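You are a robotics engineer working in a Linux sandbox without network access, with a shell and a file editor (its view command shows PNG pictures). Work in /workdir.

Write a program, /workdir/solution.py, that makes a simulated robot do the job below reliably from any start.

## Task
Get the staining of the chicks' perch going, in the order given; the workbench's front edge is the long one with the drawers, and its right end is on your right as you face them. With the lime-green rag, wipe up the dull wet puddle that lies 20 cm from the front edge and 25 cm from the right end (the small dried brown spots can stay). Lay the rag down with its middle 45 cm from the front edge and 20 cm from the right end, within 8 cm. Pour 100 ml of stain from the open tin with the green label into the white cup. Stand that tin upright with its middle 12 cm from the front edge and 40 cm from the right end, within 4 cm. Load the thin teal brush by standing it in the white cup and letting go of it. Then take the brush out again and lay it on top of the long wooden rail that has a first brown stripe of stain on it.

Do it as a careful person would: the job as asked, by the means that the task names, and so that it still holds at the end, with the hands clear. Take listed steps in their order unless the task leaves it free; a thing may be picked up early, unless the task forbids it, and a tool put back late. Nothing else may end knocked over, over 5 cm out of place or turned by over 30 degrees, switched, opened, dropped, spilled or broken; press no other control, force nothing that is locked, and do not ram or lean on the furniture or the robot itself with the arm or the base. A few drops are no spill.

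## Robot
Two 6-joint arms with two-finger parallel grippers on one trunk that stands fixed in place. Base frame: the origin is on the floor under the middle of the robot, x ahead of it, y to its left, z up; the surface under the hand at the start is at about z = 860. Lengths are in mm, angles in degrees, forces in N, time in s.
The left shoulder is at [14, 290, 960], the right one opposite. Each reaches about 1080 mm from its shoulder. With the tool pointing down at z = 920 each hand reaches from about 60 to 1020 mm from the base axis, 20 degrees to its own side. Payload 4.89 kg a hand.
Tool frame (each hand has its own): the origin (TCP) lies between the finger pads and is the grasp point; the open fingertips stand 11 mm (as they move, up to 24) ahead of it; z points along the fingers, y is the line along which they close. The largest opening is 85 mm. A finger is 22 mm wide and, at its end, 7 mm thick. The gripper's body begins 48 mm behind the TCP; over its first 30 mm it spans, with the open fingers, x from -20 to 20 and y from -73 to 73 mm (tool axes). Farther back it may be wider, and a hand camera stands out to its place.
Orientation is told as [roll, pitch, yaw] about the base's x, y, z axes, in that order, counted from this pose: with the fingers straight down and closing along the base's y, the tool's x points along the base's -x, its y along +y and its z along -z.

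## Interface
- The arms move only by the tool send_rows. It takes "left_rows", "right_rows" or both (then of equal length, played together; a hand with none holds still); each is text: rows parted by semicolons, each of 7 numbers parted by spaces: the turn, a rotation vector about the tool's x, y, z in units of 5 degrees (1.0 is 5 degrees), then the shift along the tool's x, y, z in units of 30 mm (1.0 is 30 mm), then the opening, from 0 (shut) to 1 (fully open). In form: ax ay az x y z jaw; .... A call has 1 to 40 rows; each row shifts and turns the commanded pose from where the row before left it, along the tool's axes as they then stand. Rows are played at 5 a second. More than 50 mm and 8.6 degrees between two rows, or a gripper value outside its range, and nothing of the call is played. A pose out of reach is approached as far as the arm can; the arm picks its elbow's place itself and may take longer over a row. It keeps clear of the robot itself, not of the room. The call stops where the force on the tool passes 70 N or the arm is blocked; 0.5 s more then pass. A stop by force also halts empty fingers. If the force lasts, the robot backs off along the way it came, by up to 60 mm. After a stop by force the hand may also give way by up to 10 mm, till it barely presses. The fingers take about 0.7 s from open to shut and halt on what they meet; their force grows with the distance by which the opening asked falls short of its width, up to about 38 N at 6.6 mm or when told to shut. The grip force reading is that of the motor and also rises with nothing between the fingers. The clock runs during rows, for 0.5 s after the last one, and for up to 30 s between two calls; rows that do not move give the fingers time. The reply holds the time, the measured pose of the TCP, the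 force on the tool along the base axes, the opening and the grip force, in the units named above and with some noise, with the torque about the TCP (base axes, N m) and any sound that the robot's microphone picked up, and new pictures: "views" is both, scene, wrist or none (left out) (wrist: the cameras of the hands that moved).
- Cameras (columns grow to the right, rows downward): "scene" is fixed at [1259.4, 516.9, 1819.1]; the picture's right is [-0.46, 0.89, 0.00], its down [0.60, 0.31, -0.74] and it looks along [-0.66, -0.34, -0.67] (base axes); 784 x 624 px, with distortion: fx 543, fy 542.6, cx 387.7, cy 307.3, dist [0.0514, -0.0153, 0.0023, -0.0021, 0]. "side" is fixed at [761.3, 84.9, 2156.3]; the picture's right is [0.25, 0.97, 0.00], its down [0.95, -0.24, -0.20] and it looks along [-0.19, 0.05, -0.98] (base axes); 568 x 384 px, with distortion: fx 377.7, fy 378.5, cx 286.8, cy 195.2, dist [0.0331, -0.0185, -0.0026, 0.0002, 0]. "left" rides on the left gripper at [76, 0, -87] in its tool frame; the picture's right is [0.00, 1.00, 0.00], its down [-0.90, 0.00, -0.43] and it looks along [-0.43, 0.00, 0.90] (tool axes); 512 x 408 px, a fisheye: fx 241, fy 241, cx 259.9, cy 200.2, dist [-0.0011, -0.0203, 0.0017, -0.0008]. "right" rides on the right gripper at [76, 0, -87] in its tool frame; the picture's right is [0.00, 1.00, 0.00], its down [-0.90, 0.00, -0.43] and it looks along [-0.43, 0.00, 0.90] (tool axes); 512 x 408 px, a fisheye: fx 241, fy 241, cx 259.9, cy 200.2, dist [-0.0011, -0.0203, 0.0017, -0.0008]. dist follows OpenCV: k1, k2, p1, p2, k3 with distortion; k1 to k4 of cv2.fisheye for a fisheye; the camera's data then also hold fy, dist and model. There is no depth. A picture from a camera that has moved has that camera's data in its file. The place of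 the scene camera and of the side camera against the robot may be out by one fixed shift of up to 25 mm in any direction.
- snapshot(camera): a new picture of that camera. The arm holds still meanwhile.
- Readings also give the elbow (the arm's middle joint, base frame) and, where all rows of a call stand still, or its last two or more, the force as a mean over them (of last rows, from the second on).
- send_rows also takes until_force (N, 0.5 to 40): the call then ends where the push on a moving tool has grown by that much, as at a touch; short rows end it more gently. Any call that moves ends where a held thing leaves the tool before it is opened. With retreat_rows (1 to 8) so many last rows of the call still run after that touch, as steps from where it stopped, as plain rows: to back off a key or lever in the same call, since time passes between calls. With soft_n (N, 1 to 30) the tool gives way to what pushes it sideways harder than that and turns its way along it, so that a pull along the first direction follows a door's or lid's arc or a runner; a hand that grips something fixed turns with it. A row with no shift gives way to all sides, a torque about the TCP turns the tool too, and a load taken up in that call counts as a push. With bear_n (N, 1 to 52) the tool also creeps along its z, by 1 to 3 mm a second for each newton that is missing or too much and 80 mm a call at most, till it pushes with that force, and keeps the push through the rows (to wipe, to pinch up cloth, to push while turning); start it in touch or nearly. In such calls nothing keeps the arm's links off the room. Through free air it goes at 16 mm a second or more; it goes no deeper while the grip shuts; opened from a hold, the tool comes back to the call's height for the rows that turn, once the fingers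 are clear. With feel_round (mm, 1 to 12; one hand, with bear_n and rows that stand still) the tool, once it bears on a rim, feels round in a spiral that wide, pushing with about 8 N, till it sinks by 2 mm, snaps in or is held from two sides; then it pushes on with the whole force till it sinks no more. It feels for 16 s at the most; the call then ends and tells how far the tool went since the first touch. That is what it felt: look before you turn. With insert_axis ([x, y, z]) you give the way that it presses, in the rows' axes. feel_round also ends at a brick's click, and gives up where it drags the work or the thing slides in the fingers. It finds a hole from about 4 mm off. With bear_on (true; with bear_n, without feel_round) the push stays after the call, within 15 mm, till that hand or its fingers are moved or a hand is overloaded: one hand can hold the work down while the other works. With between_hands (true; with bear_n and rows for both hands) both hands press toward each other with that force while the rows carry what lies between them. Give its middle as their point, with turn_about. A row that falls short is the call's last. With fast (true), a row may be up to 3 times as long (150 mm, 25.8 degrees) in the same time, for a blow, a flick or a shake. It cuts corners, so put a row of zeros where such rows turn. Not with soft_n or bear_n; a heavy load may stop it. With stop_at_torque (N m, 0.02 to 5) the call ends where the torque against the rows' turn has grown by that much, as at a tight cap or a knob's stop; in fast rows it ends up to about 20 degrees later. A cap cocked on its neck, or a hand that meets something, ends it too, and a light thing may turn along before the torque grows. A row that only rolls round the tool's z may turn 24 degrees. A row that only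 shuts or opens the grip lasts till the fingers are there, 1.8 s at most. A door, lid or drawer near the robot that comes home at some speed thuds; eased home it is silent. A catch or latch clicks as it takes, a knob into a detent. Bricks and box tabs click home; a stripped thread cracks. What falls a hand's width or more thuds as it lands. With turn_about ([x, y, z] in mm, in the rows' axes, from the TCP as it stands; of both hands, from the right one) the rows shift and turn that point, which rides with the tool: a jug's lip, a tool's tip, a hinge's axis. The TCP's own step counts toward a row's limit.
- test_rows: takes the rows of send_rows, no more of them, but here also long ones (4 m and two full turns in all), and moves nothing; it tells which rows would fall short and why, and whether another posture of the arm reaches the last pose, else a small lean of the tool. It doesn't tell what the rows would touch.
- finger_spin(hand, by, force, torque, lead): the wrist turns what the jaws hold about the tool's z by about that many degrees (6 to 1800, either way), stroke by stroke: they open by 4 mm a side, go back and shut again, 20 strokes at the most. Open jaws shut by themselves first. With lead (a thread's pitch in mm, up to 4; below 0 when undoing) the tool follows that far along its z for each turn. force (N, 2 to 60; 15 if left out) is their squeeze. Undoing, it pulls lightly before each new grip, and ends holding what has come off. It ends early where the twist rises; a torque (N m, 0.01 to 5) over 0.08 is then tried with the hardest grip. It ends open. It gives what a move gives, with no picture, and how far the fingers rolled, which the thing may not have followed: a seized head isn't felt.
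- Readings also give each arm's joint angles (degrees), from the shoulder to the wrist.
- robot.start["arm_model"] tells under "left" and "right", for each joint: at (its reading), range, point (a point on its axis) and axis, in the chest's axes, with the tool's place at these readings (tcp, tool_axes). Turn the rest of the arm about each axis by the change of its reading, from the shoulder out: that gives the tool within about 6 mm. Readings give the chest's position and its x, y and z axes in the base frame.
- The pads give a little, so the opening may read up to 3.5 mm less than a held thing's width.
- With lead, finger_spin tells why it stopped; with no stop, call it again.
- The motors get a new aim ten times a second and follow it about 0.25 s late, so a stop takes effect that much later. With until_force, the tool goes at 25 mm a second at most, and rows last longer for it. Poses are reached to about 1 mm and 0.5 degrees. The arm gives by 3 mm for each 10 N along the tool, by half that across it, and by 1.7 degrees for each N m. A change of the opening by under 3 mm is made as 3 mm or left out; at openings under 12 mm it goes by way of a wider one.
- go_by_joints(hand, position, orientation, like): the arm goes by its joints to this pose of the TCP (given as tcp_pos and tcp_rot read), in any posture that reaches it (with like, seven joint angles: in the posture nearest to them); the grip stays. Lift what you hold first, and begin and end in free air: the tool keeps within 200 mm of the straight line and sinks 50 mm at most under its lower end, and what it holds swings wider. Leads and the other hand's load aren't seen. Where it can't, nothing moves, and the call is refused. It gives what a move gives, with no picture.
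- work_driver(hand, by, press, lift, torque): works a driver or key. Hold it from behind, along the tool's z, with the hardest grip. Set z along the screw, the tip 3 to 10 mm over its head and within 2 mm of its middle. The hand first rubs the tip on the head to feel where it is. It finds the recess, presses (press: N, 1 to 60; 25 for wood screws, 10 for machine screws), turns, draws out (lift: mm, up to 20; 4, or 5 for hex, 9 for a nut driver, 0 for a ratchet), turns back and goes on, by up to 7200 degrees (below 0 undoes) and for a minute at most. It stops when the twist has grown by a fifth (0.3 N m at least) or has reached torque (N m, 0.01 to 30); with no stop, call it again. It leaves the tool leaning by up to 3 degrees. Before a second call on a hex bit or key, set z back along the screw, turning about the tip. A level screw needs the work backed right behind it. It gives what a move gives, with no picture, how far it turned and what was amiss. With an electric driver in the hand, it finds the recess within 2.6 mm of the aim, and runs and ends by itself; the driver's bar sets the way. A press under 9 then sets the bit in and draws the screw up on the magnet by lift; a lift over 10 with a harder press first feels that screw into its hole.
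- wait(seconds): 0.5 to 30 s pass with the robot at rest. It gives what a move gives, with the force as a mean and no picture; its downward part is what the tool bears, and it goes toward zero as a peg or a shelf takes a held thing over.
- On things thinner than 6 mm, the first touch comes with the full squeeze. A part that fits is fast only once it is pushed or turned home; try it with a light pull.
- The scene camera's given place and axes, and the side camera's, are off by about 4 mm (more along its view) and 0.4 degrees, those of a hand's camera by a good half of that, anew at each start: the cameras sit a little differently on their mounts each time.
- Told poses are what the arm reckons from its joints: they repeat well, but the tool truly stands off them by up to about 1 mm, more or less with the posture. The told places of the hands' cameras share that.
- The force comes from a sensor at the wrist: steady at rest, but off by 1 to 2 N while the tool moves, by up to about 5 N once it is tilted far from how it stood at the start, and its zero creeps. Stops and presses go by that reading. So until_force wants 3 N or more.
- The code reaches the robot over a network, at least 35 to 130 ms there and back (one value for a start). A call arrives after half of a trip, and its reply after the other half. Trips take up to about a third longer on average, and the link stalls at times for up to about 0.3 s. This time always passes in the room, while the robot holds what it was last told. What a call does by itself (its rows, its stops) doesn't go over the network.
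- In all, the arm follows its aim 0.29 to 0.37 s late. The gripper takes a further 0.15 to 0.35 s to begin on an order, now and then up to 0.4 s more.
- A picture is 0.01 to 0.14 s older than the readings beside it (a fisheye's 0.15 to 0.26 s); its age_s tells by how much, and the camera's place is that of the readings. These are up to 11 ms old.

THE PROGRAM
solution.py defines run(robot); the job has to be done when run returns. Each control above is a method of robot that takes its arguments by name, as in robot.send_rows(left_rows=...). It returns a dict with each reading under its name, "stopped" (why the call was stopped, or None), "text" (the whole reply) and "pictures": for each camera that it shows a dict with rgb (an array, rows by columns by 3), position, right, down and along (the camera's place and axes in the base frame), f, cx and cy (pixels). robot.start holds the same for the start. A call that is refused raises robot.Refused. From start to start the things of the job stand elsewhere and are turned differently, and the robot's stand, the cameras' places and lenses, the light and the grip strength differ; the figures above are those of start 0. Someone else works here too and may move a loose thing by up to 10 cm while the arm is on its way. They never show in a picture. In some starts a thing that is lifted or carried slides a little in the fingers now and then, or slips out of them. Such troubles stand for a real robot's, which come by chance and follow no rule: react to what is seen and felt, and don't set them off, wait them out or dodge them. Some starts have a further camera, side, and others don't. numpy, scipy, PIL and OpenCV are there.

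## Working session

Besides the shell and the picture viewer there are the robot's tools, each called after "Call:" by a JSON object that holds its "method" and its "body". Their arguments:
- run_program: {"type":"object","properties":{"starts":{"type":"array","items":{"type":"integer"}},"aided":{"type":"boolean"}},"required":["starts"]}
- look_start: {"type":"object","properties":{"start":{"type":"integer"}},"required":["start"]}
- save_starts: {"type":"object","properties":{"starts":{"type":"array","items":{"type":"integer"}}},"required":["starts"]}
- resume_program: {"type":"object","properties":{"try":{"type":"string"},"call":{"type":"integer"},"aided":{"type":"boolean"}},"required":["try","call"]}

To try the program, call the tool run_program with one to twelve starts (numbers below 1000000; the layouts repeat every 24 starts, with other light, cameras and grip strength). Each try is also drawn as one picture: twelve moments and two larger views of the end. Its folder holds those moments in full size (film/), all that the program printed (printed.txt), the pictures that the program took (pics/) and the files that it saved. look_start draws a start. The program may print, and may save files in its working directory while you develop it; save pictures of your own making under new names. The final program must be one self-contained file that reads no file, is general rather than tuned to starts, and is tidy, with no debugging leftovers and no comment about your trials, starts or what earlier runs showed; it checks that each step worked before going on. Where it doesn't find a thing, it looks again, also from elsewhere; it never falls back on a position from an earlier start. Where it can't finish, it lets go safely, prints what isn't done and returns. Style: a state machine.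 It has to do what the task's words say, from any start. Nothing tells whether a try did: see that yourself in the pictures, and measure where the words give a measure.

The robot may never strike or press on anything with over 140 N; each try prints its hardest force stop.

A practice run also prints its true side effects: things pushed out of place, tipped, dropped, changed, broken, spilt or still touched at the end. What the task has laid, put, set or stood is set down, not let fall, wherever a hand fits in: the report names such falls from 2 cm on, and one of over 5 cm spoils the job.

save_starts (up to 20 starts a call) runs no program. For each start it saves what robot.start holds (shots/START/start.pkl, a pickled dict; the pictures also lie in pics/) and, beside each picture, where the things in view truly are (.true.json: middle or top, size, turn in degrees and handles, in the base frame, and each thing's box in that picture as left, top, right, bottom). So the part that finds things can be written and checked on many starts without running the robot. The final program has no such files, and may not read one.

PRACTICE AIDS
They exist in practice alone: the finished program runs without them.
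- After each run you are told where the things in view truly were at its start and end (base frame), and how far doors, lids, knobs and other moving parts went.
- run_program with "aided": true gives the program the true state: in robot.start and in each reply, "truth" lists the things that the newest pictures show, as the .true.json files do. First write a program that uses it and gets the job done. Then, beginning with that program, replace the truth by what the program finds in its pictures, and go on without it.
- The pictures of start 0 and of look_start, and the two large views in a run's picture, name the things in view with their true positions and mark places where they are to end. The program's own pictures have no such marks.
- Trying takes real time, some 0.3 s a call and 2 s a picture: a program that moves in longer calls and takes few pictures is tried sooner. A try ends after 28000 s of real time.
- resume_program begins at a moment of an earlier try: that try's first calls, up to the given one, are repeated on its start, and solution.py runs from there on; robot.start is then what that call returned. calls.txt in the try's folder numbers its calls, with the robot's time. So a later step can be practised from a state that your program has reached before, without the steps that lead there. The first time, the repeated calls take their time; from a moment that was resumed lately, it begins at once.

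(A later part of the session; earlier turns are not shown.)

```bash
cd /workdir && cat src/2_see.py
```

```text
# ---------------------------------------------------------------- finding things

def coloured(rgb, hues, saturation, value):
    hue, sat, val = cv2.split(cv2.cvtColor(rgb, cv2.COLOR_RGB2HSV))
    return (hue > hues[0]) & (hue < hues[1]) & (sat > saturation) & (val > value)


def blobs(mask, least):
    """The mask's connected parts of at least so many pixels, the largest first."""
    count, labels, stats, _ = cv2.connectedComponentsWithStats(mask.astype(np.uint8))
    order = sorted(range(1, count), key=lambda k: -stats[k, cv2.CC_STAT_AREA])
    return [labels == k for k in order if stats[k, cv2.CC_STAT_AREA] >= least]


def peaks(profile, least):
    return np.flatnonzero((profile > least) & (profile >= maximum_filter(profile, 9)))


def line_strength(view, middle, half, angle):
    """How well a straight border of two colours runs along the second axis, for each place on the first."""
    points, rgb = view.plan(middle, half, 2.0, angle)
    shade = np.log(cv2.medianBlur(rgb.astype(np.uint8), 11) + 15.0)
    change = gaussian_filter1d(shade, 2.0, axis=0, order=1) * 5.0
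    contrast = np.abs(change.mean(-1)) + 2 * np.abs(change[..., 0] - change[..., 2])
    seen = cv2.erode(view.shows(points).astype(np.uint8), np.ones((17, 1), np.uint8))
    return points[:, points.shape[1] // 2], np.percentile(contrast * seen, 30, axis=1)


def find_bench(view):
    """The right end is the outermost long border beside the camera, the front edge the innermost one before it."""
    below = at_height(view.position, BENCH_Z)
    ends = []
    for angle in np.arange(-12.0, 12.1, 0.5):
        places, strength = line_strength(view, below + [210, -60, 0], (300, 130), angle + 90)
        ends += [(places[k], angle, strength[k]) for k in peaks(strength, 0.22)[:1]]
    if not ends:
        return None
    outermost = min(place[1] for place, _, _ in ends)
    end, angle, _ = max((e for e in ends if e[0][1] < outermost + 15), key=lambda e: e[2])
    back, left = heading(angle), heading(angle + 90)
    places, strength = line_strength(view, end - 200 * back + 200 * left, (220, 190), angle)
    fronts = peaks(strength, 0.22)
    if not len(fronts):
        return None
    return Bench(places[fronts[-1]] - 200 * left, float(angle))


def find_rag(view, bench):
    """The middle of what is lime green on the bench."""
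    points, rgb = view.plan(bench.point((385, 500), BENCH_Z + 8), (440, 560), 4.0, bench.angle)
    lime = coloured(rgb, (54, 100), 0.35, 35) & view.shows(points)
    parts = blobs(cv2.morphologyEx(lime.astype(np.uint8), cv2.MORPH_OPEN, np.ones((3, 3), np.uint8)), 120)
    return points[parts[0]].mean(0) if parts else None


def wet_points(view, middle):
    """The points round middle, one for each 4 square mm, that mirror the sky: bluer than wood is in sun or shade."""
    points, rgb = view.plan(middle, 100, 2.0)
    shade = np.log(cv2.GaussianBlur(rgb, (0, 0), 1.0) + 8.0)
    blueness, light = shade[..., 2] - shade[..., 0], shade[..., 0]
    distance = np.linalg.norm(points - middle, axis=-1)
    dry = (distance > 60) & view.shows(points)
    wood = np.polyval(np.polyfit(light[dry], blueness[dry], 1), np.clip(light, *np.percentile(light[dry], [2, 98])))
    wet = (blueness > wood + 0.15) & (distance < 75) & view.shows(points)
    return points[cv2.morphologyEx(wet.astype(np.uint8), cv2.MORPH_OPEN, np.ones((2, 2), np.uint8)) > 0]


def ring_scores(view, middle, half, step, edges):
    """For each centre round middle: how well the picture shows a bright ring between the two radii."""
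    reach = edges[1] + 2 * step + 1
    points, rgb = view.plan(middle, half + reach, step)
    light = cv2.GaussianBlur(np.log(rgb.min(-1) + 25.0), (0, 0), max(0.7, 0.7 / step))
    slope = np.array(np.gradient(light, step)) * view.shows(points)
    slope /= np.hypot(*slope) + 0.04
    size = int(reach / step)
    offsets = np.mgrid[-size:size + 1, -size:size + 1] * step
    distance = np.hypot(*offsets) + 1e-9
    score = 0.0
    for radius, sign in zip(edges, (1, -1)):
        band = np.exp(-0.5 * ((distance - radius) / (0.6 * max(step, 1.0))) ** 2)
        kernels = sign * offsets / distance * band / band.sum()
        score = score + sum(cv2.filter2D(s, -1, k) for s, k in zip(slope, kernels))
    inner = np.s_[size:-size, size:-size]
    return points[inner], score[inner]


def stained_share(view, centre):
    """How much of the mouth with this centre, as far as it shows, has the colour of the stain."""
    points, rgb = view.plan(centre, 38, 2.0)
    mouth = rgb[(np.linalg.norm(points - centre, axis=-1) < 38) & view.shows(points)]
    return np.sum((mouth[:, 1] < 0.7 * mouth[:, 0]) | (mouth.max(-1) < 40)) / max(len(mouth), 1)


def find_rim(view, near, half, edges, accept):
    """The centre of the best fitting rim round near that holds stain and that accept agrees to."""
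    points, score = ring_scores(view, near, half, 2.0, edges)
    tops = np.argwhere((score >= maximum_filter(score, 11)) & (score > 0.3))
    for index in sorted(map(tuple, tops), key=lambda k: -score[k])[:6]:
        fine_points, fine = ring_scores(view, points[index], 4, 0.5, edges)
        centre = fine_points.reshape(-1, 3)[fine.argmax()]
        if fine.max() > 0.42 and stained_share(view, centre) > 0.12 and accept(centre):
            return centre
    return None


def rim_near(view, centre, edges, tolerance):
    """The centre of a rim that may be partly hidden, if it is where it is expected."""
    points, score = ring_scores(view, centre, 20, 1.0, edges)
    best = points.reshape(-1, 3)[score.argmax()]
    return best if score.max() > 0.2 and apart(best, centre) < tolerance else None


def tin_wall(view, centre, depths):
    """The colours of the wall under this rim on the camera's side, by bearing and depth."""
    facing = bearing(view.position - centre) + np.arange(-40, 41, 4.0)
    return view.colours(centre + TIN_WALL * heading(facing)[:, None] - depths[:, None] * UP)


def has_green_label(view, centre):
    return coloured(tin_wall(view, centre, np.arange(25, 65, 2.0)), (105, 178), 0.2, 15).mean() > 0.25


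def label_depth(view, centre):
    """How far under this rim the upright tin's green label begins."""
    depths = np.arange(-5.0, 65.0, 0.5)
    shade = np.log(tin_wall(view, centre, depths) + 8.0)
    green = gaussian_filter1d(np.mean(shade[..., 1] - shade[..., 0], axis=0), 3, order=1, mode="nearest")
    whole = np.percentile(shade[..., 1] - shade[..., 0], 60, axis=0) > 0.1
    edge = green * np.roll(whole, -12)
    return float(depths[edge.argmax()]) if edge.max() > 0.015 else None


def find_tin(view, near, half):
    """The centre of the tin's rim; the label must show unless the camera looks steeply down on it."""
    def accept(centre):
        return apart(view.position, centre) < 110 or has_green_label(view, centre)
    return find_rim(view, at_height(near, TIN_TOP), half, TIN_EDGES, accept)


def find_cup(view, near, half):
    """The centre of the cup's rim, told from other rims by the white band inside it."""
    def accept(centre):
        far = bearing(centre - view.position) + np.arange(-80, 81, 5.0)
        band = view.colours(cup_wall(centre, far, np.array([CUP_TOP - 7.0])))[:, 0]
        white = (band.min(-1) > 0.7 * band.max(-1)) & (band.min(-1) > 45)
        return white.mean() > 0.6 and not has_green_label(view, centre)
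    return find_rim(view, at_height(near, CUP_TOP), half, CUP_EDGES, accept)


def cup_bore(z):
    return CUP_BORE - CUP_TAPER * (CUP_TOP - z)


def cup_wall(centre, bearings, heights):
    """Points on the cup's inner wall, by bearing and height."""
    heights = np.broadcast_to(heights, (len(bearings), np.shape(heights)[-1]))[..., None]
    return at_height(centre, 0) + heading(bearings)[:, None] * cup_bore(heights) + heights * UP


def find_level(view, cup):
    """The height of the stain in the cup, from where it mirrors the white band of the far wall."""
    far = bearing(cup - view.position) + np.arange(-56, 57, 4.0)
    heights = np.arange(CUP_TOP - 28, CUP_TOP - 6, 0.25)
    wall = view.colours(cup_wall(cup, far, heights))[..., 2]
    band_foot = heights[gaussian_filter1d(np.log(wall + 20), 4, order=1, mode="nearest").argmax(1)][:, None]
    white = wall[:, -8:].mean(1, keepdims=True)
    levels = np.arange(BENCH_Z + 15, CUP_TOP - 12, 0.1)
    score = 0.0
    for edge, weight in ((band_foot, -1.0), (np.full_like(band_foot, CUP_TOP), 0.6)):
        mirrored = cup_wall(cup, far, edge) + 2 * (levels - edge)[..., None] * UP
        slope = gaussian_filter1d(view.colours(mirrored)[..., 2], 8, order=1, mode="nearest") * 20 / (white + 20)
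        score = score + np.mean(np.clip(weight * slope, -0.2, 0.2) * (levels < band_foot - 2), axis=0)
    return float(levels[score.argmax()]) if score.max() > 0.07 else None


def teal(rgb):
    return coloured(rgb, (166, 204), 0.4, 30)


def find_lying_brush(view, bench):
    """Where the teal handle meets the ferrule, and the way to the bristles. A handle that looks too long lies high."""
    points, rgb = view.plan(at_height(view.position, BENCH_Z + BRUSH_RADIUS), 450, 1.5)
    mask = teal(rgb) & view.shows(points) & bench.holds(points, 40)
    for part in blobs(cv2.morphologyEx(mask.astype(np.uint8), cv2.MORPH_CLOSE, np.ones((5, 5), np.uint8)), 120):
        spots = points[part]
        middle = spots.mean(0)
        way = np.linalg.svd(spots - middle, full_matrices=False)[2][0]
        along, across = (spots - middle) @ way, (spots - middle) @ np.cross(UP, way)
        scale = np.ptp(along) / BRUSH_HANDLE
        if not 0.6 < scale < 1.7 or across.std() > 6:
            continue
        ends = [(middle + way * along.max(), way), (middle + way * along.min(), -way)]
        gold = [coloured(view.plan(end + 22 * out, (16, 2), 1.0, bearing(out))[1], (28, 62), 0.42, 30).mean()
                for end, out in ends]
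        thickness = [np.mean(along > along.max() - 40), np.mean(along < along.min() + 40)]
        ferrule, way = ends[int(np.argmax(np.array(gold) + 4 * np.array(thickness)))]
        return view.position + (ferrule - view.position) / (scale if scale > 1.07 else 1.0), way
    return None


def held_brush_tip(view, depth):
    """How far the tip of the held brush stands out from the TCP, in a picture of the hand's load."""
    along = np.arange(20.0, 115.0)
    _, rgb = view.plan(np.array([-along.mean(), 0.0, -depth]), (np.ptp(along) / 2, 6), 1.0, 180.0)
    handle = teal(rgb).sum(1) >= 4
    end = np.argmax(np.cumsum(handle - 0.5))
    return along[end] + BRUSH_HEAD if end > 10 and handle[end] else None


def handle_fit(view, tips, ways):
    """For brushes with these tips and ways toward the handle: how well the picture's teal fits each."""
    depth = cv2.distanceTransform(teal(view.rgb).astype(np.uint8), cv2.DIST_L2, 5)
    along = BRUSH_HEAD + np.arange(5.0, BRUSH_HANDLE - 25, 4.0)
    pixels = view.pixels(tips[:, None] + along[:, None] * ways[:, None]).astype(np.float32)
    return np.sqrt(cv2.remap(depth, pixels[..., 0], pixels[..., 1], cv2.INTER_LINEAR)).mean(1)


def find_standing_brush(view, cup):
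    """The tip and the way to the handle of a brush that stands in the cup and leans on its rim."""
    leans, skews = (grid.ravel() for grid in np.meshgrid(np.arange(0.0, 360.0, 1.0), np.arange(-60.0, 61.0, 3.0)))
    tips = at_height(cup, BENCH_Z + 6.5) - 35 * heading(leans + skews)
    ways = at_height(cup, CUP_TOP + 7.3) + CUP_BORE * heading(leans) - tips
    ways /= np.linalg.norm(ways, axis=1, keepdims=True)
    fit = handle_fit(view, tips, ways)
    return (tips[fit.argmax()], ways[fit.argmax()]) if fit.max() > 1.2 else None


def find_rail(view, near, half, length, angles):
    """The middle and the direction of a pale band of this length and the rail's width, with a brown stripe."""
    best, step = (0.27, None), 3.0
    inside, outside = RAIL_WIDTH / 2 - 9, RAIL_WIDTH / 2 + 15
    valid = np.s_[:, round(outside / step):-round(outside / step)]

    def beside(image, offset):
        return np.roll(image, -round(offset / step), axis=1)

    for angle in angles:
        points, rgb = view.plan(at_height(near, RAIL_TOP), np.add(half, (length / 2, outside)), step, angle)
        red, green, blue = cv2.split(np.log(rgb + 15.0))
        pale, seen = cv2.blur(4 * green - 2 * red - blue, (3, 1)), view.shows(points)
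        sides = [np.clip(beside(pale, s * inside) - beside(pale, s * outside), -0.4, 0.4) * beside(seen, s * outside)
                 for s in (-1, 1)]
        stripe = np.clip(red - green - (beside(red - green, -27) + beside(red - green, 27)) / 2, 0, 0.2)
        score = cv2.blur(np.minimum(*sides) + 0.5 * stripe, (3, int(length / step)), borderType=cv2.BORDER_CONSTANT)
        if score[valid].max() > best[0]:
            best = score[valid].max(), (points[valid].reshape(-1, 3)[score[valid].argmax()], heading(angle))
    return best[1]
```

```bash
cd /workdir && cat src/3_arm.py
```

```text
# ---------------------------------------------------------------- moving an arm

class Arm:
    """One arm with its newest readings. A pose is a pair: the TCP's position and the tool's axes."""

    def __init__(self, robot, side):
        self.robot, self.side = robot, side
        self.sign = 1 if side == "left" else -1
        self.base = at_height(robot.start["arm_model"][side]["point"][0], 0)
        self.jaw = 1.0
        self.note(robot.start)

    def note(self, reply):
        self.position = np.array(reply[f"{self.side}_tcp_pos"], float)
        self.axes = Rotation.from_euler("xyz", reply[f"{self.side}_tcp_rot"], degrees=True).as_matrix() @ DOWN
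        self.gap = reply[f"{self.side}_finger_gap"]
        return reply

    def look(self):
        return View(self.robot.snapshot(camera=self.side)["pictures"][self.side])

    def look_at_load(self):
        """A picture that is placed as if the hand pointed straight down with its TCP at the origin."""
        view, spin = self.look(), DOWN @ self.axes.T
        view.position, view.axes = spin @ (view.position - self.position), view.axes @ spin.T
        return view

    def wait(self, seconds):
        self.note(self.robot.wait(seconds=seconds))

    def still(self, count):
        return [np.r_[np.zeros(6), self.jaw]] * count

    def rows(self, poses, step, swing):
        """Rows through the poses, eased in and out, of at most step mm and swing degrees each."""
        places = np.array([self.position] + [place for place, _ in poses])
        turns = Rotation.from_matrix([self.axes] + [axes for _, axes in poses])
        lengths = np.maximum(np.linalg.norm(np.diff(places, axis=0), axis=1) / step,
                             np.degrees((turns[:-1].inv() * turns[1:]).magnitude()) / swing)
        knots = np.r_[0.0, np.cumsum(lengths + 1e-6)]
        ramp = np.arange(1, np.ceil(knots[-1]) + 3)
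        pace = np.minimum(np.minimum(ramp, ramp[::-1]), 3)
        times = np.r_[0.0, np.cumsum(pace) / pace.sum()] * knots[-1]
        places = np.column_stack([np.interp(times, knots, column) for column in places.T])
        turns = Slerp(knots, turns)(times)
        spins = (turns[:-1].inv() * turns[1:]).as_rotvec(degrees=True)
        shifts = turns[:-1].inv().apply(np.diff(places, axis=0))
        return [np.r_[spin / 5, shift / 30, self.jaw] for spin, shift in zip(spins, shifts)]

    def play(self, rows, **options):
        """Sends the rows; tells why they were stopped, if they were."""
        for first in range(0, len(rows), 40):
            text = ";".join(" ".join(f"{number:.4f}" for number in row) for row in rows[first:first + 40])
            reply = self.note(self.robot.send_rows(**{f"{self.side}_rows": text}, **options))
            if reply["stopped"]:
                return reply["stopped"]
        return None

    def go(self, *poses, step=45.0, swing=8.0):
        """Moves through the poses and comes to rest at the last."""
        stopped = self.play(self.rows(poses, step, swing) + self.still(2))
        miss = np.linalg.norm(self.position - poses[-1][0])
        if stopped or miss > 15:
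            raise Trouble(stopped or f"the {self.side} hand ended {miss:.0f} mm short of its aim")

    def rise(self, z, step=30.0):
        if self.position[2] < z - 2:
            self.go((self.within_reach(at_height(self.position, z)), self.axes), step=step)

    def twist(self, position, axes):
        """How far the wrist's last joint is turned from its middle in this pose."""
        offset = position - self.base
        lean = np.degrees(np.arcsin(min(1.0, WRIST_OFFSET / apart(position, self.base))))
        return (bearing(axes[:, 1]) - 90 - bearing(offset) - self.sign * lean + 180) % 360 - 180

    def upright(self, position, twist):
        """The pose with the fingers straight down and the wrist's last joint turned so far."""
        return position, turn(UP, twist - self.twist(position, DOWN)) @ DOWN

    def travel(self, position, axes=DOWN, height=TRAVEL_Z, step=45.0):
        """Goes up, over and down to the pose, turning the wrist the way that it can turn; a small step is made directly."""
        if apart(self.position, position) < 20 and Rotation.from_matrix(self.axes.T @ axes).magnitude() < 0.3:
            return self.go((position, axes), step=step)
        self.rise(height)
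        above = self.within_reach(at_height(position, max(height, position[2])))
        way = [(above, axes), (position, axes)]
        start, end = self.twist(self.position, self.axes), self.twist(position, axes)
        if abs(end - start) > 120:
            way.insert(0, self.upright((self.position + above) / 2, (start + end) / 2))
        return self.go(*way, step=step)

    def within_reach(self, position):
        """The position, drawn in toward the arm's base as far as the upright hand can't reach it."""
        stretch = np.sqrt(ARM_LENGTH ** 2 - (position[2] + WRIST_HEIGHT - SHOULDER_Z) ** 2) + WRIST_LENGTH
        excess = max(0.0, apart(position, self.base) - np.hypot(stretch, WRIST_OFFSET))
        return position - excess * heading(bearing(position - self.base))

    def touch(self, depth, force):
        """Lowers the hand till it or its load touches; tells whether it did."""
        rows = self.rows([(self.position - depth * UP, self.axes)], 3.0, 8.0)
        return self.play(rows, until_force=force) is not None

    def grip(self, jaw):
        self.jaw = jaw
        self.play(self.still(1))

    def holds(self):
        return self.jaw == 0.0 and self.gap > 1.5

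    def park(self):
        self.travel(at_height(self.base + [290, 0, 0], PARK_Z))
```

```bash
cd /workdir && sed -n 1,420p src/4_job.py
```

```text
# ---------------------------------------------------------------- poses for the work

TIN_WAY = heading(60.0)  # from the tin's middle to where its wall is pinched; it pours the other way
TIN_AXES = tool_axes(-UP, np.cross(TIN_WAY, UP))
TIN_BITE = 8.0  # from the rim down to the TCP
TIN_CARRY = CUP_TOP + 28 + TIN_HEIGHT  # the rim's height on the way
CARRY_TILT, LIP_BACK = 20.0, 16.0
BRUSH_HOLD = 140.0  # from the brush's tip to where it is gripped
NEAREST_GRIP = 230.0  # nearer to its base the arm can't bring an upright hand down to the bench


def tin_pose(place, rim_z, bite=TIN_BITE):
    """The pose that holds the tin upright at this place with its rim at this height."""
    return at_height(place, rim_z - bite) + TIN_WALL * TIN_WAY, TIN_AXES


def pour_pose(cup, tilt, bite):
    """The pose that holds the tilted tin's lip over the cup and its wall clear of the cup and the rail."""
    angle = np.radians(tilt)
    over_rim = (CUP_RIM - LIP_BACK) / np.tan(angle) + 13 / np.sin(angle)
    lip = at_height(cup, max(CUP_TOP + over_rim, RAIL_TOP + 12 + TIN_HEIGHT * np.cos(angle))) + LIP_BACK * TIN_WAY
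    axes = turn(np.cross(TIN_WAY, UP), tilt) @ TIN_AXES
    return lip - axes @ [0.0, 2 * TIN_WALL, -bite], axes


def tin_capacity(tilt):
    """How many ml the tin can hold at this tilt."""
    across = np.linspace(-TIN_BORE, TIN_BORE, 201)
    depth = np.maximum(0.0, TIN_DEPTH - (across + TIN_BORE) * np.tan(np.radians(tilt)))
    return np.sum(2 * np.sqrt(TIN_BORE ** 2 - across ** 2) * depth) * (across[1] - across[0]) / 1000


def next_tilt(tilt, dose):
    """The tilt at which the tin holds so many ml less than at this one."""
    keep = tin_capacity(tilt) - dose
    if keep < tin_capacity(85.0):
        raise Trouble("the tin is empty")
    return brentq(lambda angle: tin_capacity(angle) - keep, tilt, 85.0)


def watch_pose(cup):
    """The left hand's pose beside the cup from which its camera sees the stain's level."""
    out = heading(143.0)
    axes = tool_axes(turn(np.cross(UP, out), 20) @ -UP, np.cross(UP, out))
    return camera_pose(at_height(cup, BENCH_Z + 189) + 132 * out, axes)


def brush_pose(tip, way, slope, tip_in_tool):
    """The pose that holds the brush with its tip here, pointing this level way and so many degrees down."""
    axes = turn(np.cross(UP, way), slope) @ tool_axes(-UP, way)
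    return tip - axes @ tip_in_tool, axes


def leaning_axes(way):
    """The tool's orientation with the wrist leaning this level way and the camera on the upper side."""
    return turn(np.cross(UP, way), 25) @ tool_axes(-UP, -way)


def backed_off(pose, distance):
    position, axes = pose
    return position - distance * axes[:, 2], axes


# ---------------------------------------------------------------- the job

WIPE, LAY_RAG, POUR, STAND_TIN, LOAD, LAY_BRUSH = STEPS = (
    "wipe up the puddle", "lay the rag down", "pour the stain", "stand the tin", "load the brush",
    "lay the brush on the rail")
TRIES = 6
LOOKOUTS = ((150, 0, 350), (300, -130, 400), (60, 130, 400), (380, 60, 330), (100, -150, 280))


class Job:
    """A state machine: each state is a method that does one thing, checks it and returns the next state."""

    def __init__(self, robot):
        self.robot = robot
        self.left, self.right = Arm(robot, "left"), Arm(robot, "right")
        self.state, self.done, self.failures = "survey", set(), Counter()
        self.bench = self.puddle = self.tin = self.cup = self.rail = None
        self.first_level = self.first_label = None
        self.bite = TIN_BITE
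        self.tip_in_tool = np.array([BRUSH_HOLD, 0.0, 0.0])
        self.watching = self.brush_at_cup = False
        self.rest = {}

    def work(self):
        while self.state != "end":
            try:
                self.state = getattr(self, self.state)()
            except (Trouble, self.robot.Refused) as trouble:
                print(f"{self.state}: {trouble}")
                self.failures[self.state] += 1
                self.attempt(self.back_off)
                self.state = self.resume() if self.failures[self.state] < TRIES else "end"
        for arm in (self.right, self.left):
            self.attempt(self.put_down, arm)
        for arm in (self.right, self.left):
            self.attempt(arm.park)
        missing = [step for step in STEPS if step not in self.done]
        print("Not done: " + ", ".join(missing) if missing else "The job is done.")

    def resume(self):
        """The state that goes on from what is done and what the hands hold."""
        if self.puddle is None:
            return "survey"
        if LAY_RAG not in self.done:
            if not self.right.holds():
                return "take_rag"
            return "lay_rag" if WIPE in self.done else "wipe"
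        if POUR not in self.done and not self.watching:
            return "watch_cup"
        if STAND_TIN not in self.done:
            if not self.right.holds():
                return "take_tin"
            return "stand_tin" if POUR in self.done else "pour"
        if self.rail is None:
            return "seek_rail"
        if LAY_BRUSH not in self.done:
            if not self.left.holds():
                return "retake_brush" if self.brush_at_cup else "take_brush"
            return "lay_brush" if LOAD in self.done else "stand_brush"
        return "review"

    # ---- helpers of the states

    def attempt(self, action, *arguments):
        try:
            action(*arguments)
        except (Trouble, self.robot.Refused) as trouble:
            print(f"{action.__name__}: {trouble}")

    def back_off(self):
        self.right.rise(TRAVEL_Z, step=15)
        if not self.watching:
            self.left.rise(TRAVEL_Z + 40, step=15)

    def put_down(self, arm, height=TIN_CARRY + 15):
        """Sets what the hand holds on its resting place and lets go."""
        if arm.holds():
            position, axes = self.rest[arm]
            arm.travel(position + 25 * UP, axes, height=height, step=15)
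            arm.touch(28, 4)
            arm.grip(0.4)

    def search(self, arm, name, find):
        """Looks over the arm's side of the bench from one place after another till the thing is found."""
        for back, left, height in np.roll(LOOKOUTS, -(self.failures[self.state] // 2), axis=0):
            place = self.bench.point((back, left + (800 if arm is self.left else 280)), BENCH_Z + height)
            arm.travel(arm.within_reach(place))
            found = find(arm.look())
            if found is not None:
                return found
        raise Trouble(f"the {name} is not to be seen")

    @staticmethod
    def close_in(arm, name, place, pose_for, find, tolerance):
        """Goes to the pose for the thing's place and follows the thing till it is seen where it was expected."""
        for _ in range(5):
            arm.travel(*pose_for(place))
            seen = find(arm.look(), place)
            if seen is None:
                raise Trouble(f"the {name} is not where it was")
            if np.linalg.norm(np.subtract(seen, place)[..., :2]) < tolerance:
                return seen
            place = seen
        raise Trouble(f"the {name} does not stay in one place")

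    @staticmethod
    def check_hold(arm, name):
        if not arm.holds():
            raise Trouble(f"the {name} is not between the fingers")

    # ---- the puddle and the rag

    def survey(self):
        """Finds the bench's front right corner, on which two looks from different places must agree."""
        self.left.park()
        seen = []
        for place in ((376, -420, 1213), (330, -490, 1280), (420, -340, 1280), (300, -400, 1150), (460, -520, 1300)):
            self.right.travel(np.array(place, float))
            bench = find_bench(self.right.look())
            if bench is None:
                continue
            for other in seen:
                if apart(bench.corner, other.corner) < 20:
                    self.bench = Bench((bench.corner + other.corner) / 2, (bench.angle + other.angle) / 2)
                    self.puddle = self.bench.point(PUDDLE_PLACE)
                    self.sees_wet()
                    return "take_rag"
            seen.append(bench)
        raise Trouble("the bench's corner is not to be seen")

    def sees_wet(self):
        """Whether more than a few drops lie at the puddle's place; if so, the wiping is aimed at them."""
        middle = self.bench.point(PUDDLE_PLACE)
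        self.right.travel(*camera_pose(middle + [70, 0, 280], turn([0, 1, 0], 15) @ DOWN))
        wet = wet_points(self.right.look(), middle)
        if len(wet) > 30:
            self.puddle = wet.mean(0)
        return len(wet) > 30

    def over_rag(self, rag):
        return self.right.within_reach(at_height(rag, TRAVEL_Z + 15) - [74, 0, 0]), DOWN

    def take_rag(self):
        arm = self.right
        arm.jaw = 1.0
        rag = self.search(arm, "rag", lambda view: find_rag(view, self.bench))
        rag = self.close_in(arm, "rag", rag, self.over_rag, lambda view, _: find_rag(view, self.bench), 30)
        arm.jaw = 0.7
        arm.go((arm.within_reach(at_height(rag, BENCH_Z + 70)), DOWN))
        arm.touch(60, 5)
        seen = find_rag(arm.look(), self.bench)
        if seen is None or apart(seen, rag) > 60:
            raise Trouble("the rag has moved")
        open_rows, arm.jaw = arm.still(3), 0.0
        arm.play(open_rows + arm.still(7), bear_n=8)
        self.rest[arm] = arm.position + 10 * UP, DOWN
        arm.rise(BENCH_Z + 60, step=15)
        self.check_hold(arm, "rag")
        return self.resume()

    def lower_rag(self, place):
        arm = self.right
        arm.travel(at_height(place, BENCH_Z + 60), height=BENCH_Z + 230, step=30)
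        arm.touch(45, 5)
        self.check_hold(arm, "rag")

    def wipe(self):
        arm = self.right
        self.lower_rag(self.puddle)
        lanes = ((-48, 10), (48, 10), (40, 30), (-40, 30), (-48, -10), (48, -10), (40, -30), (-40, -30), (-55, 0), (0, 0))
        way = [(at_height(self.puddle + [x, y, 0], arm.position[2]), DOWN) for x, y in lanes]
        stopped = arm.play(arm.rows(way, 18, 8), bear_n=6)
        if stopped:
            raise Trouble(stopped)
        self.check_hold(arm, "rag")
        self.done.add(WIPE)
        return "lay_rag"

    def lay_rag(self):
        self.lower_rag(self.bench.point(RAG_PLACE))
        self.right.grip(0.7)
        self.right.rise(TRAVEL_Z + 30)
        return "check_rag"

    def check_rag(self):
        self.right.jaw = 1.0
        if self.sees_wet():
            self.done.discard(WIPE)
            raise Trouble("some of the puddle is left")
        goal = self.bench.point(RAG_PLACE)
        self.right.travel(*self.over_rag(goal))
        rag = find_rag(self.right.look(), self.bench)
        if rag is None or apart(rag, goal) > 55:
            raise Trouble("the rag does not lie at its place")
        self.done.add(LAY_RAG)
        return self.resume()

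    # ---- the tin and the cup

    def seek_cup(self):
        middle = self.bench.point((250, 600))
        return self.search(self.left, "cup", lambda view: find_cup(view, middle, 300))

    def watch_cup(self):
        """Sets the left hand's camera beside the cup and reads the level before the pour."""
        if self.right.holds():
            self.right.go(tin_pose(self.tin, TIN_CARRY, self.bite), step=15, swing=2.5)
        self.left.jaw = 0.0
        self.cup = self.close_in(self.left, "cup", self.seek_cup(), watch_pose,
                                 lambda view, cup: find_cup(view, cup, 110), 15)
        if self.first_level is None:
            self.first_level = self.read_level()
        self.watching = True
        return self.resume()

    def read_level(self):
        for _ in range(3):
            view = self.left.look()
            if rim_near(view, self.cup, CUP_EDGES, 6) is None:
                break
            level = find_level(view, self.cup)
            if level is not None:
                return level
            self.left.wait(1.0)
        self.watching = False
        raise Trouble("the cup has moved, or its level is not to be seen")

    def poured(self):
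        level = self.read_level()
        return np.pi * cup_bore((level + self.first_level) / 2) ** 2 * (level - self.first_level) / 1000

    def seek_tin(self):
        middle = self.bench.point((280, 450))
        return self.search(self.right, "tin", lambda view: find_tin(view, middle, 300))

    def take_tin(self):
        """Pinches the tin's wall, as the tin is too wide for the fingers."""
        arm = self.right
        arm.jaw = 0.4
        self.tin = self.close_in(arm, "tin", self.seek_tin(), lambda place: tin_pose(place, TIN_TOP + 80),
                                 lambda view, place: find_tin(view, place, 110), 12)
        arm.go(tin_pose(self.tin, TIN_TOP + 40), step=20)
        if rim_near(arm.look(), self.tin, TIN_EDGES, 13) is None:
            raise Trouble("the tin has moved")
        if arm.touch(40, 6):
            raise Trouble("the fingers met the tin's rim")
        arm.grip(0.0)
        self.rest[arm], self.bite, self.first_label = (arm.position, TIN_AXES), TIN_BITE, self.tin_label()
        if not arm.holds() or self.first_label is None:
            arm.grip(0.4)
            raise Trouble("the fingers missed the tin's wall")
        arm.rise(arm.position[2] + 15, step=6)
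        self.check_tin_hold()
        return self.resume()

    def tin_label(self):
        return label_depth(self.right.look_at_load(), np.array([0.0, TIN_WALL, TIN_BITE]))

    def check_tin_hold(self):
        """Notes how far the tin has slid down in the fingers."""
        self.check_hold(self.right, "tin")
        label = self.tin_label()
        if label is not None:
            slid = label - self.first_label
            self.bite = TIN_BITE - (min(slid, 28.0) if slid > 4 else 0.0)

    def tilt_tin(self, start, end, swing):
        tilts = np.linspace(start, end, 2 + int(abs(end - start) / 3))
        self.right.go(*(pour_pose(self.cup, tilt, self.bite) for tilt in tilts), step=15, swing=swing)

    def pour(self):
        """Tilts the tin step by step, each time by most of what the cup still lacks."""
        arm = self.right
        arm.go(tin_pose(self.tin, TIN_CARRY, self.bite), step=15, swing=2.5)
        self.check_tin_hold()
        if self.bite < -8:
            self.put_down(arm)
            raise Trouble("the tin has slid too far in the fingers")
        arm.go(pour_pose(self.cup, CARRY_TILT, self.bite), step=15, swing=2.5)
        tilt, poured, gained = CARRY_TILT, self.poured(), 0.0
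        try:
            while poured < POUR_ML - 2.5:
                self.check_tin_hold()
                still_running = 0.2 * max(gained, 0.0)
                before, tilt = tilt, next_tilt(tilt, np.clip(0.85 * (POUR_ML - poured - still_running), 2.0, 40.0))
                self.tilt_tin(before, tilt, 1.5)
                arm.wait(3.5 if poured > 3 else 2.0)
                gained = self.poured() - poured
                poured += gained
            self.done.add(POUR)
        finally:
            self.tilt_tin(tilt, CARRY_TILT, 3.0)
        print(f"Poured {self.poured():.0f} ml.")
        return "stand_tin"

    def stand_tin(self):
        arm, goal = self.right, self.bench.point(TIN_PLACE)
        self.check_tin_hold()
        arm.rise(TIN_CARRY - self.bite, step=15)
        arm.go(tin_pose(goal, TIN_CARRY, self.bite), step=15, swing=2.5)
        self.check_tin_hold()
        arm.go(tin_pose(goal, TIN_TOP + 20, self.bite), step=15)
        if not arm.touch(40, 4):
            raise Trouble("the tin did not meet the bench")
        arm.grip(0.4)
        arm.go(tin_pose(goal, TIN_TOP + 80), step=20)
        return "check_tin"

    def check_tin(self):
        goal = self.bench.point(TIN_PLACE)
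        tin = find_tin(self.right.look(), goal, 60)
        if tin is None or apart(tin, goal) > 22:
            raise Trouble("the tin does not stand at its place")
        self.done.add(STAND_TIN)
        self.watching = False
        self.right.park()
        return self.resume()

    # ---- the brush

    def seek_rail(self):
        near, angles = self.bench.point((330, 900)), np.arange(0.0, 180.0, 2.0)
        self.rail = self.search(self.left, "rail", lambda view: find_rail(view, near, (120, 240), 720, angles))
        return self.resume()

    def seek_brush(self):
        self.left.jaw = 0.3
        return self.search(self.left, "brush", self.lying_brush)

    def lying_brush(self, view, _=None):
        return find_lying_brush(view, self.bench)

    def over_brush(self, brush, height=125.0):
        """The pose over the brush's handle, the camera on the side of the bristles as far as the wrist turns."""
        ferrule, way = brush
        position = ferrule - (BRUSH_HOLD - BRUSH_HEAD) * way + height * UP
        return self.left.upright(position, np.clip(self.left.twist(position, tool_axes(-UP, way)), -172, 172))

    def lean_over_brush(self, brush, height=125.0):
        """The pose over that end of the handle which is farther from the arm's base, the wrist leaning outward."""
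        ferrule, way = brush
        middle = ferrule - 50 * way
        out = way if way @ (middle - self.left.base) > 0 else -way
        return middle + 42 * out + height * UP, leaning_axes(out)

    def is_cramped(self, brush):
        return apart(self.over_brush(brush)[0], self.left.base) < NEAREST_GRIP

    def pinch_brush(self, brush, pose_for):
        """Comes down on the lying brush, looking again on the way, and lifts it a little."""
        arm = self.left
        arm.go(pose_for(brush, 65))
        seen = self.lying_brush(arm.look())
        if seen is None or apart(seen[0], brush[0]) > 12:
            raise Trouble("the brush has moved")
        if arm.touch(60, 4):
            arm.go((arm.position + 1.2 * UP, arm.axes))
```

```bash
cd /workdir && sed -n 420,570p src/4_job.py; cat dev/build.sh; cat dev/show.py; cat dev/bench.py; cat dev/lib.py; cat dev/data.py; ls dev runs
```

```text
            arm.go((arm.position + 1.2 * UP, arm.axes))
        arm.grip(0.0)
        self.rest[arm] = arm.position, arm.axes
        arm.rise(arm.position[2] + 25, step=10)
        self.check_hold(arm, "brush")

    def take_brush(self):
        brush = self.seek_brush()
        if not self.is_cramped(brush):
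            brush = self.close_in(self.left, "brush", brush, self.over_brush, self.lying_brush, 15)
        if self.is_cramped(brush):
            return "shift_brush"
        self.pinch_brush(brush, self.over_brush)
        self.tip_in_tool[2] = FINGERTIP - BRUSH_RADIUS
        self.check_brush_hold()
        return self.resume()

    def shift_brush(self):
        """Lays a brush that is too near the arm's base for an upright hand on the free strip before the rail."""
        arm = self.left
        brush = self.close_in(arm, "brush", self.seek_brush(), self.lean_over_brush, self.lying_brush, 15)
        self.pinch_brush(brush, self.lean_over_brush)
        self.rest[arm] = self.bench.point((150, 970), BENCH_Z + 27), leaning_axes(heading(self.bench.angle + 90))
        self.put_down(arm, BENCH_Z + 120)
        arm.rise(TRAVEL_Z, step=20)
        return "take_brush"

    def check_brush_hold(self):
        """Notes how far the brush's tip stands out from the fingers."""
        self.check_hold(self.left, "brush")
        tip = held_brush_tip(self.left.look_at_load(), self.tip_in_tool[2])
        if tip is None or tip < BRUSH_HOLD - 18:
            self.put_down(self.left)
            raise Trouble("the brush sits badly in the fingers")
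        self.tip_in_tool[0] = tip

    def dip_pose(self, cup, ahead, z, slope):
        """The pose that holds the brush's tip so far from the cup's middle toward the arm's base."""
        way = heading(bearing(self.left.base - cup))
        return brush_pose(at_height(cup, z) + ahead * way, way, slope, self.tip_in_tool)

    def stand_brush(self):
        """Leads the tip to the foot of the near wall and the handle to just over the far rim, and lets go."""
        arm = self.left
        if self.cup is None:
            self.cup = self.seek_cup()
        self.brush_at_cup = True
        near, self.cup = self.cup, None
        self.cup = self.close_in(arm, "cup", near, lambda place: self.dip_pose(place, 60, CUP_TOP + 50, 20),
                                 lambda view, place: find_cup(view, place, 110), 12)
        self.check_brush_hold()
        arm.go(self.dip_pose(self.cup, 5, CUP_TOP + 13, 47), step=20, swing=5)
        arm.go(self.dip_pose(self.cup, 32, BENCH_Z + 9, 45), step=10)
        if rim_near(arm.look(), self.cup, CUP_EDGES, 14) is None:
            raise Trouble("the cup has moved")
        arm.grip(0.4)
        arm.go(backed_off((arm.position, arm.axes), 60), step=15)
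        return "retake_brush"

    def standing_brush(self, view):
        cup = find_cup(view, self.cup, 30)
        self.cup = self.cup if cup is None else cup
        return find_standing_brush(view, self.cup)

    def retake_brush(self):
        arm = self.left
        arm.jaw, self.brush_at_cup, self.tip_in_tool = 0.4, False, np.array([BRUSH_HOLD, 0.0, 12.0])
        if self.cup is None:
            self.cup = self.seek_cup()
        arm.travel(*backed_off(self.dip_pose(self.cup, 32, BENCH_Z + 9, 45), 67), height=TRAVEL_Z + 30)
        arm.wait(2.5)
        brush = self.standing_brush(arm.look())
        if brush is None:
            raise Trouble("the brush does not stand in the cup")
        self.done.add(LOAD)
        self.brush_at_cup = True

        def grip_pose(standing):
            tip, upward = standing
            return brush_pose(tip, heading(bearing(-upward)), np.degrees(np.arcsin(upward[2])), self.tip_in_tool)

        brush = self.close_in(arm, "brush", brush, lambda standing: backed_off(grip_pose(standing), 55),
                              lambda view, _: self.standing_brush(view), 12)
        arm.go(grip_pose(brush), step=10)
        arm.grip(0.0)
        self.rest[arm] = arm.position, arm.axes
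        self.check_hold(arm, "brush")
        way = heading(bearing(-brush[1]))
        arm.go(brush_pose(at_height(self.cup, CUP_TOP + 13) + 5 * way, way, 47, self.tip_in_tool), step=10)
        arm.wait(2.0)
        arm.go(brush_pose(at_height(self.cup, CUP_TOP + 100) + 5 * way, way, 0, self.tip_in_tool), step=20, swing=5)
        self.check_hold(arm, "brush")
        self.brush_at_cup = False
        return "lay_brush"

    def over_rail(self, rail, height=60.0):
        """The pose that holds the brush along the rail's middle, whichever way the wrist turns less."""
        middle, way = rail
        poses = [(middle - 42 * end + height * UP, tool_axes(-UP, end)) for end in (way, -way)]
        return min(poses, key=lambda pose: abs(self.left.twist(*pose)))

    @staticmethod
    def rail_below(view, rail):
        """The rail, shifted a little sideways to where this close picture shows it."""
        middle, way = rail
        side = np.cross(UP, way)
        below = view.position - side * ((view.position - middle) @ side)
        seen = find_rail(view, below, (25, 36), 150, bearing(way) + np.arange(-8.0, 8.1, 2.0))
        return seen and (middle + side * ((seen[0] - middle) @ side), way)

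    def lay_brush(self):
        arm = self.left
        near, self.rail = self.rail, None
        self.rail = self.close_in(arm, "rail", near, self.over_rail, self.rail_below, 16)
        self.rest[arm] = self.over_rail(self.rail, FINGERTIP)
        arm.go(self.over_rail(self.rail, FINGERTIP + 14), step=10)
        if not arm.touch(24, 3):
            raise Trouble("the brush did not meet the rail")
        self.check_hold(arm, "brush")
        arm.grip(0.3)
        arm.go(self.over_rail(self.rail, 130), step=20)
        return "check_brush"

    def check_brush(self):
        view = self.left.look()
        brush, self.rail = self.lying_brush(view), self.rail_below(view, self.rail)
        if brush is None or self.rail is None:
            raise Trouble("the brush is not to be seen on the rail")
        (ferrule, way), (middle, along) = brush, self.rail
        aside = [abs(np.cross(ferrule + reach * way - middle, along)[2]) for reach in (BRUSH_HEAD, -BRUSH_HANDLE)]
        if max(aside) > RAIL_WIDTH / 2 or ferrule[2] < BENCH_Z + 20:
            raise Trouble("the brush does not lie on the rail")
        self.done.add(LAY_BRUSH)
        self.left.park()
        return "review"

    def review(self):
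        """Makes sure that the rag and the tin are still at their places."""
        self.right.jaw = 1.0
        rag = self.search(self.right, "rag", lambda view: find_rag(view, self.bench))
        if apart(rag, self.bench.point(RAG_PLACE)) > 75:
            self.done.discard(LAY_RAG)
            raise Trouble("the rag is no longer at its place")
        if apart(self.seek_tin(), self.bench.point(TIN_PLACE)) > 35:
            self.done.discard(STAND_TIN)
            raise Trouble("the tin is no longer at its place")
        return "end"


def run(robot):
    Job(robot).work()
#!/bin/sh
# build.sh [dev]: solution.py from src, with the logging wrapper for "dev"
cd /workdir
cat src/1_head.py src/2_see.py src/3_arm.py src/4_job.py > solution.py
if [ "$1" = dev ]; then shift; cat "$@" dev/wrap.py >> solution.py; fi
python -c "import solution" && python -m pyflakes solution.py 2>/dev/null; rm -rf __pycache__
import pickle,sys,cv2,numpy as np
def sheet(items,out='v/m1.png',cols=4,size=(448,357)):
    ims=[]
    for im,tag in items:
        im=cv2.resize(im,size,interpolation=cv2.INTER_AREA)[...,::-1].copy(); cv2.putText(im,tag,(4,14),0,.5,(0,255,255)); ims.append(im)
    while len(ims)%cols: ims.append(ims[0]*0)
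    cv2.imwrite(out,np.vstack([np.hstack(ims[i:i+cols]) for i in range(0,len(ims),cols)]))
def plot(x,ys,tag='',size=(440,200),ylim=None):
    im=np.full((size[1],size[0],3),255,np.uint8); lo,hi=ylim or (min(np.min(y) for y in ys),max(np.max(y) for y in ys))
    X=(np.asarray(x)-x[0])/(x[-1]-x[0])*(size[0]-1); cols=[(255,0,0),(0,160,0),(0,0,255),(0,0,0),(200,0,200)]
    y0=int((hi-0)/(hi-lo+1e-9)*(size[1]-1)); cv2.line(im,(0,y0),(size[0],y0),(200,200,200))
    for y,c in zip(ys,cols): cv2.polylines(im,[np.c_[X,(hi-np.asarray(y))/(hi-lo+1e-9)*(size[1]-1)].astype(np.int32)],False,c)
    cv2.putText(im,f'{tag} x {x[0]:.0f}..{x[-1]:.0f} y {lo:.2f}..{hi:.2f}',(4,size[1]-4),0,.4,(0,0,0)); cv2.rectangle(im,(0,0),(size[0]-1,size[1]-1),(0,0,0)); return im
if __name__=='__main__':
    items=[]
    for a in sys.argv[1:]:
        r,_,sel=a.partition(':'); L=pickle.load(open(f'runs/{r}/log.pkl','rb'))
        if not sel: print(r,[(i,l['tag'],l['cam']) for i,l in enumerate(L)]); continue
        for i in map(int,sel.split(',')): items.append((L[i]['pic']['rgb'],f"{r[4:]} {i} {L[i]['tag']}"))
    if items: sheet(items)
import sys,time,pickle,glob,copy; sys.path.insert(0,'dev')
from data import *; from show import *; from lib import R_of
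exec(''.join(open(f'src/{n}.py').read() for n in('1_head','2_see','3_arm','4_job')))
np.set_printoptions(precision=0,suppress=True,linewidth=200)
for r in sorted(sum((glob.glob(f'runs/{a}*') for a in sys.argv[1:]),[])):
    L=pickle.load(open(r+'/log.pkl','rb')); o=[]
    d0,th=start(int(r.split('start')[1])%24); w=th['workbench']['top']; c=np.array([w[0]-385,w[1]-800,860.])
    for l in L:
        if l['tag']=='survey':
            b=find_bench(View(l['pic'])); o.append(b and '%s %.1f'%((b.corner-c)[:2],b.angle))
    print(r[5:],*o,end=' || ')
import numpy as np, cv2, pickle, time
from scipy.spatial.transform import Rotation as Rot
DOWN=np.diag([-1.0,1.0,-1.0])
def rz(a): return Rot.from_euler('z',a,degrees=True).as_matrix()
def rx(a): return Rot.from_euler('x',a,degrees=True).as_matrix()
def ry(a): return Rot.from_euler('y',a,degrees=True).as_matrix()
def rv(axis,a):
    axis=np.asarray(axis,float); return Rot.from_rotvec(axis/np.linalg.norm(axis)*np.radians(a)).as_matrix()
def R_of(rpy): return Rot.from_euler('xyz',rpy,degrees=True).as_matrix()@DOWN
def rpy_of(R): return Rot.from_matrix(R@DOWN).as_euler('xyz',degrees=True)
class Cam:
    def __init__(s,p):
        s.p=p; s.rgb=p.get('rgb'); s.pos=np.array(p['position'],float)
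        A=np.array([p['right'],p['down'],p['along']],float); u,_,vt=np.linalg.svd(A); s.A=u@vt
        s.f=p['f']; s.fy=p.get('fy',p['f']); s.cx=p['cx']; s.cy=p['cy']; s.d=np.array(p.get('dist',[0]*5),float); s.fish=p.get('model')=='fisheye'
    def project(s,P):
        P=np.asarray(P,float); c=(P-s.pos)@s.A.T; x,y,z=c[...,0],c[...,1],c[...,2]
        if s.fish:
            r=np.hypot(x,y)+1e-9; t=np.arctan2(r,z); t2=t*t; k=s.d
            td=t*(1+t2*(k[0]+t2*(k[1]+t2*(k[2]+t2*k[3])))); u=x/r*td; v=y/r*td
        else:
            x=x/z;y=y/z;r2=x*x+y*y;k=s.d;g=1+r2*(k[0]+r2*(k[1]+r2*k[4]))
            u=x*g+2*k[2]*x*y+k[3]*(r2+2*x*x); v=y*g+k[2]*(r2+2*y*y)+2*k[3]*x*y
        return np.stack([u*s.f+s.cx,v*s.fy+s.cy],-1)
    def ray(s,uv):
        uv=np.asarray(uv,float); u=(uv[...,0]-s.cx)/s.f; v=(uv[...,1]-s.cy)/s.fy; k=s.d
        if s.fish:
            td=np.hypot(u,v)+1e-9; t=td.copy()
            for _ in range(12):
                t2=t*t; t=td/(1+t2*(k[0]+t2*(k[1]+t2*(k[2]+t2*k[3]))))
            c=np.stack([u/td*np.sin(t),v/td*np.sin(t),np.cos(t)],-1)
        else:
            x,y=u.copy(),v.copy()
            for _ in range(12):
                r2=x*x+y*y;g=1+r2*(k[0]+r2*(k[1]+r2*k[4]))
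                x,y=(u-2*k[2]*x*y-k[3]*(r2+2*x*x))/g,(v-k[2]*(r2+2*y*y)-2*k[3]*x*y)/g
            c=np.stack([x,y,np.ones_like(x)],-1); c/=np.linalg.norm(c,axis=-1,keepdims=True)
        return c@s.A
    def on_z(s,uv,z):
        d=s.ray(uv); return s.pos+d*((z-s.pos[2])/d[...,2])[...,None]
    def ortho(s,x0,x1,y0,y1,z,res=1.0):
        X,Y=np.meshgrid(np.arange(x0,x1,res),np.arange(y0,y1,res),indexing='ij')
        uv=s.project(np.stack([X,Y,np.full_like(X,z)],-1)).astype(np.float32)
        return cv2.remap(s.rgb,uv[...,0],uv[...,1],cv2.INTER_CUBIC)
class Kin:
    def __init__(s,m,chest=(0,0,960)):
        s.at=np.array(m['at']); s.pt=np.array(m['point'])+chest; s.ax=np.array(m['axis']); s.tcp=np.array(m['tcp'])+chest
        s.R=np.array(m['tool_axes']).T; s.rng=np.array(m['range'])
    def fk(s,q):
        R=np.eye(3);t=np.zeros(3);pts=[];axs=[]
        for i in range(7):
            pts.append(R@s.pt[i]+t);axs.append(R@s.ax[i])
            if i==2: continue
            Q=rv(s.ax[i],q[i]-s.at[i]); t=t+R@(s.pt[i]-Q@s.pt[i]); R=R@Q
        return R@s.tcp+t,R@s.R,np.array(pts),np.array(axs)
    def ik(s,p,R,q,n=60):
        q=np.array(q,float)
        for _ in range(n):
            P,Q,pts,axs=s.fk(q); e=np.r_[(p-P)/300,Rot.from_matrix(R@Q.T).as_rotvec()]
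            if np.linalg.norm(e)<1e-4: break
            J=np.r_[np.cross(axs,P-pts).T/300,axs.T]
            dq=J.T@np.linalg.solve(J@J.T+1e-4*np.eye(6),e); dq*=min(1,0.3/np.abs(dq).max())
            q=np.clip(q+np.degrees(dq),s.rng[:,0],s.rng[:,1])
        return q,np.linalg.norm(e)
class Bot:
    def __init__(s,robot):
        s.r=robot; s.last=robot.start; s.jaw={h:min(1,robot.start[h+'_finger_gap']/85) for h in('left','right')}; s.log=[]
        s.rd=dict(robot.start)
    def take(s,r):
        s.last=r; s.rd.update(r); return r
    def pose(s,h): return np.array(s.rd[h+'_tcp_pos'],float),R_of(s.rd[h+'_tcp_rot'])
    def rows(s,h,way,step=45,turn=8,jaw=None,start=None):
        p,R=start or s.pose(h); out=[]; j=s.jaw[h] if jaw is None else jaw
        for P,Q in way:
            P=np.asarray(P,float); Q=R if Q is None else Q
            w=Rot.from_matrix(R.T@Q).as_rotvec(); n=int(max(1,np.ceil(np.linalg.norm(P-p)/step),np.ceil(np.degrees(np.linalg.norm(w))/turn)))
            d=(P-p)/n
            for k in range(n):
                out.append(np.r_[np.degrees(w/n)/5,R.T@d/30,j]); R=R@Rot.from_rotvec(w/n).as_matrix()
            p=P
        return out
    def send(s,h,rows,**kw):
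        r=None
        for i in range(0,len(rows),40):
            k=dict(kw)
            if i+40<len(rows): k.pop('views',None)
            r=s.take(s.r.send_rows(**{h+'_rows':';'.join(' '.join('%.4f'%v for v in x) for x in rows[i:i+40])},**k))
            s.jaw[h]=rows[min(i+39,len(rows)-1)][6]
            if r['stopped']: print('STOP',r['stopped']); break
        return r
    def move(s,h,P,R=None,step=45,turn=8,jaw=None,**kw): return s.send(h,s.rows(h,[(P,R)],step,turn,jaw),**kw)
    def path(s,h,way,step=45,turn=8,jaw=None,**kw): return s.send(h,s.rows(h,way,step,turn,jaw),**kw)
    def grip(s,h,j,n=5,**kw): return s.send(h,[np.r_[np.zeros(6),j]]*n,**kw)
    def snap(s,c,tag=''):
        r=s.take(s.r.snapshot(camera=c)); p=r['pictures'][c]
        s.log.append(dict(tag=tag,cam=c,pic=dict(p),truth=r.get('truth'),rd={k:v for k,v in s.rd.items() if k.startswith(('left_','right_')) or k=='t'})); return Cam(p)
    def save(s,n='log.pkl'): pickle.dump(s.log,open(n,'wb'))
    def show(s,h,tag=''):
        d=s.rd; print(tag,'t',d['t'],h,d[h+'_tcp_pos'],d[h+'_tcp_rot'],'F',d[h+'_ft_force'],'T',d[h+'_wrist_torque'],'gap',d[h+'_finger_gap'],d[h+'_grip_force'],'q',d[h+'_joint angles'])
CAM_AT=np.array([76,0,-87.]); 
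def cam_pose(cam_pos,R): return np.asarray(cam_pos,float)-R@CAM_AT
def thing(truth,name):
    if isinstance(truth,dict): truth=truth['things']
    for t in truth:
        if t['name']==name: return t
import pickle,glob,json,numpy as np
def start(s):
    d=pickle.load(open(f'/workdir/shots/{s}/start.pkl','rb')); th={}
    for f in glob.glob(f'/workdir/shots/{s}/pics/*.true.json'):
        for t in json.load(open(f))['things']: th[t['name']]=t
    return d,th
dev:
a1.py
a2.py
a3.py
a4.py
a5.py
b1.py
bench.py
build.sh
c1.py
c2.py
c3.py
calls.py
data.py
e1.py
e2.py
e3.py
e4.py
exp_pour.py
exp_reach.py
fake.py
g1.py
g2.py
held.py
lib.py
mk.sh
montage.py
moved.py
pour.py
rail.py
show.py
t1.py
t2.py
t3.py
table.py
w1.py
wrap.py

runs:
003_start0
004_start0
005_start0
005_start14
005_start3
005_start8
007_start3
008_start0
008_start13
008_start22
008_start3
008_start7
008_start8
009_start25
009_start26
009_start28
009_start29
009_start3
009_start30
009_start33
009_start34
009_start35
009_start36
009_start39
009_start8
010_start0
010_start51
010_start55
010_start61
010_start62
010_start64
010_start65
010_start66
010_start67
010_start68
010_start69
010_start71
011_start67
012_start0
012_start19
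012_start27
012_start31
012_start32
012_start37
012_start38
012_start43
012_start46
012_start47
012_start67
012_start71
```

```bash
cd /workdir && cat runs/012_start38/printed.txt | head -30; python dev/show.py 012_start38:11,18,20,21
```

```text
pour: the cup has moved, or its level is not to be seen
pour: the cup has moved, or its level is not to be seen
pour: the cup has moved, or its level is not to be seen
pour: the cup has moved, or its level is not to be seen
pour: the cup has moved, or its level is not to be seen
pour: the cup has moved, or its level is not to be seen
Not done: pour the stain, stand the tin, load the brush, lay the brush on the rail
```

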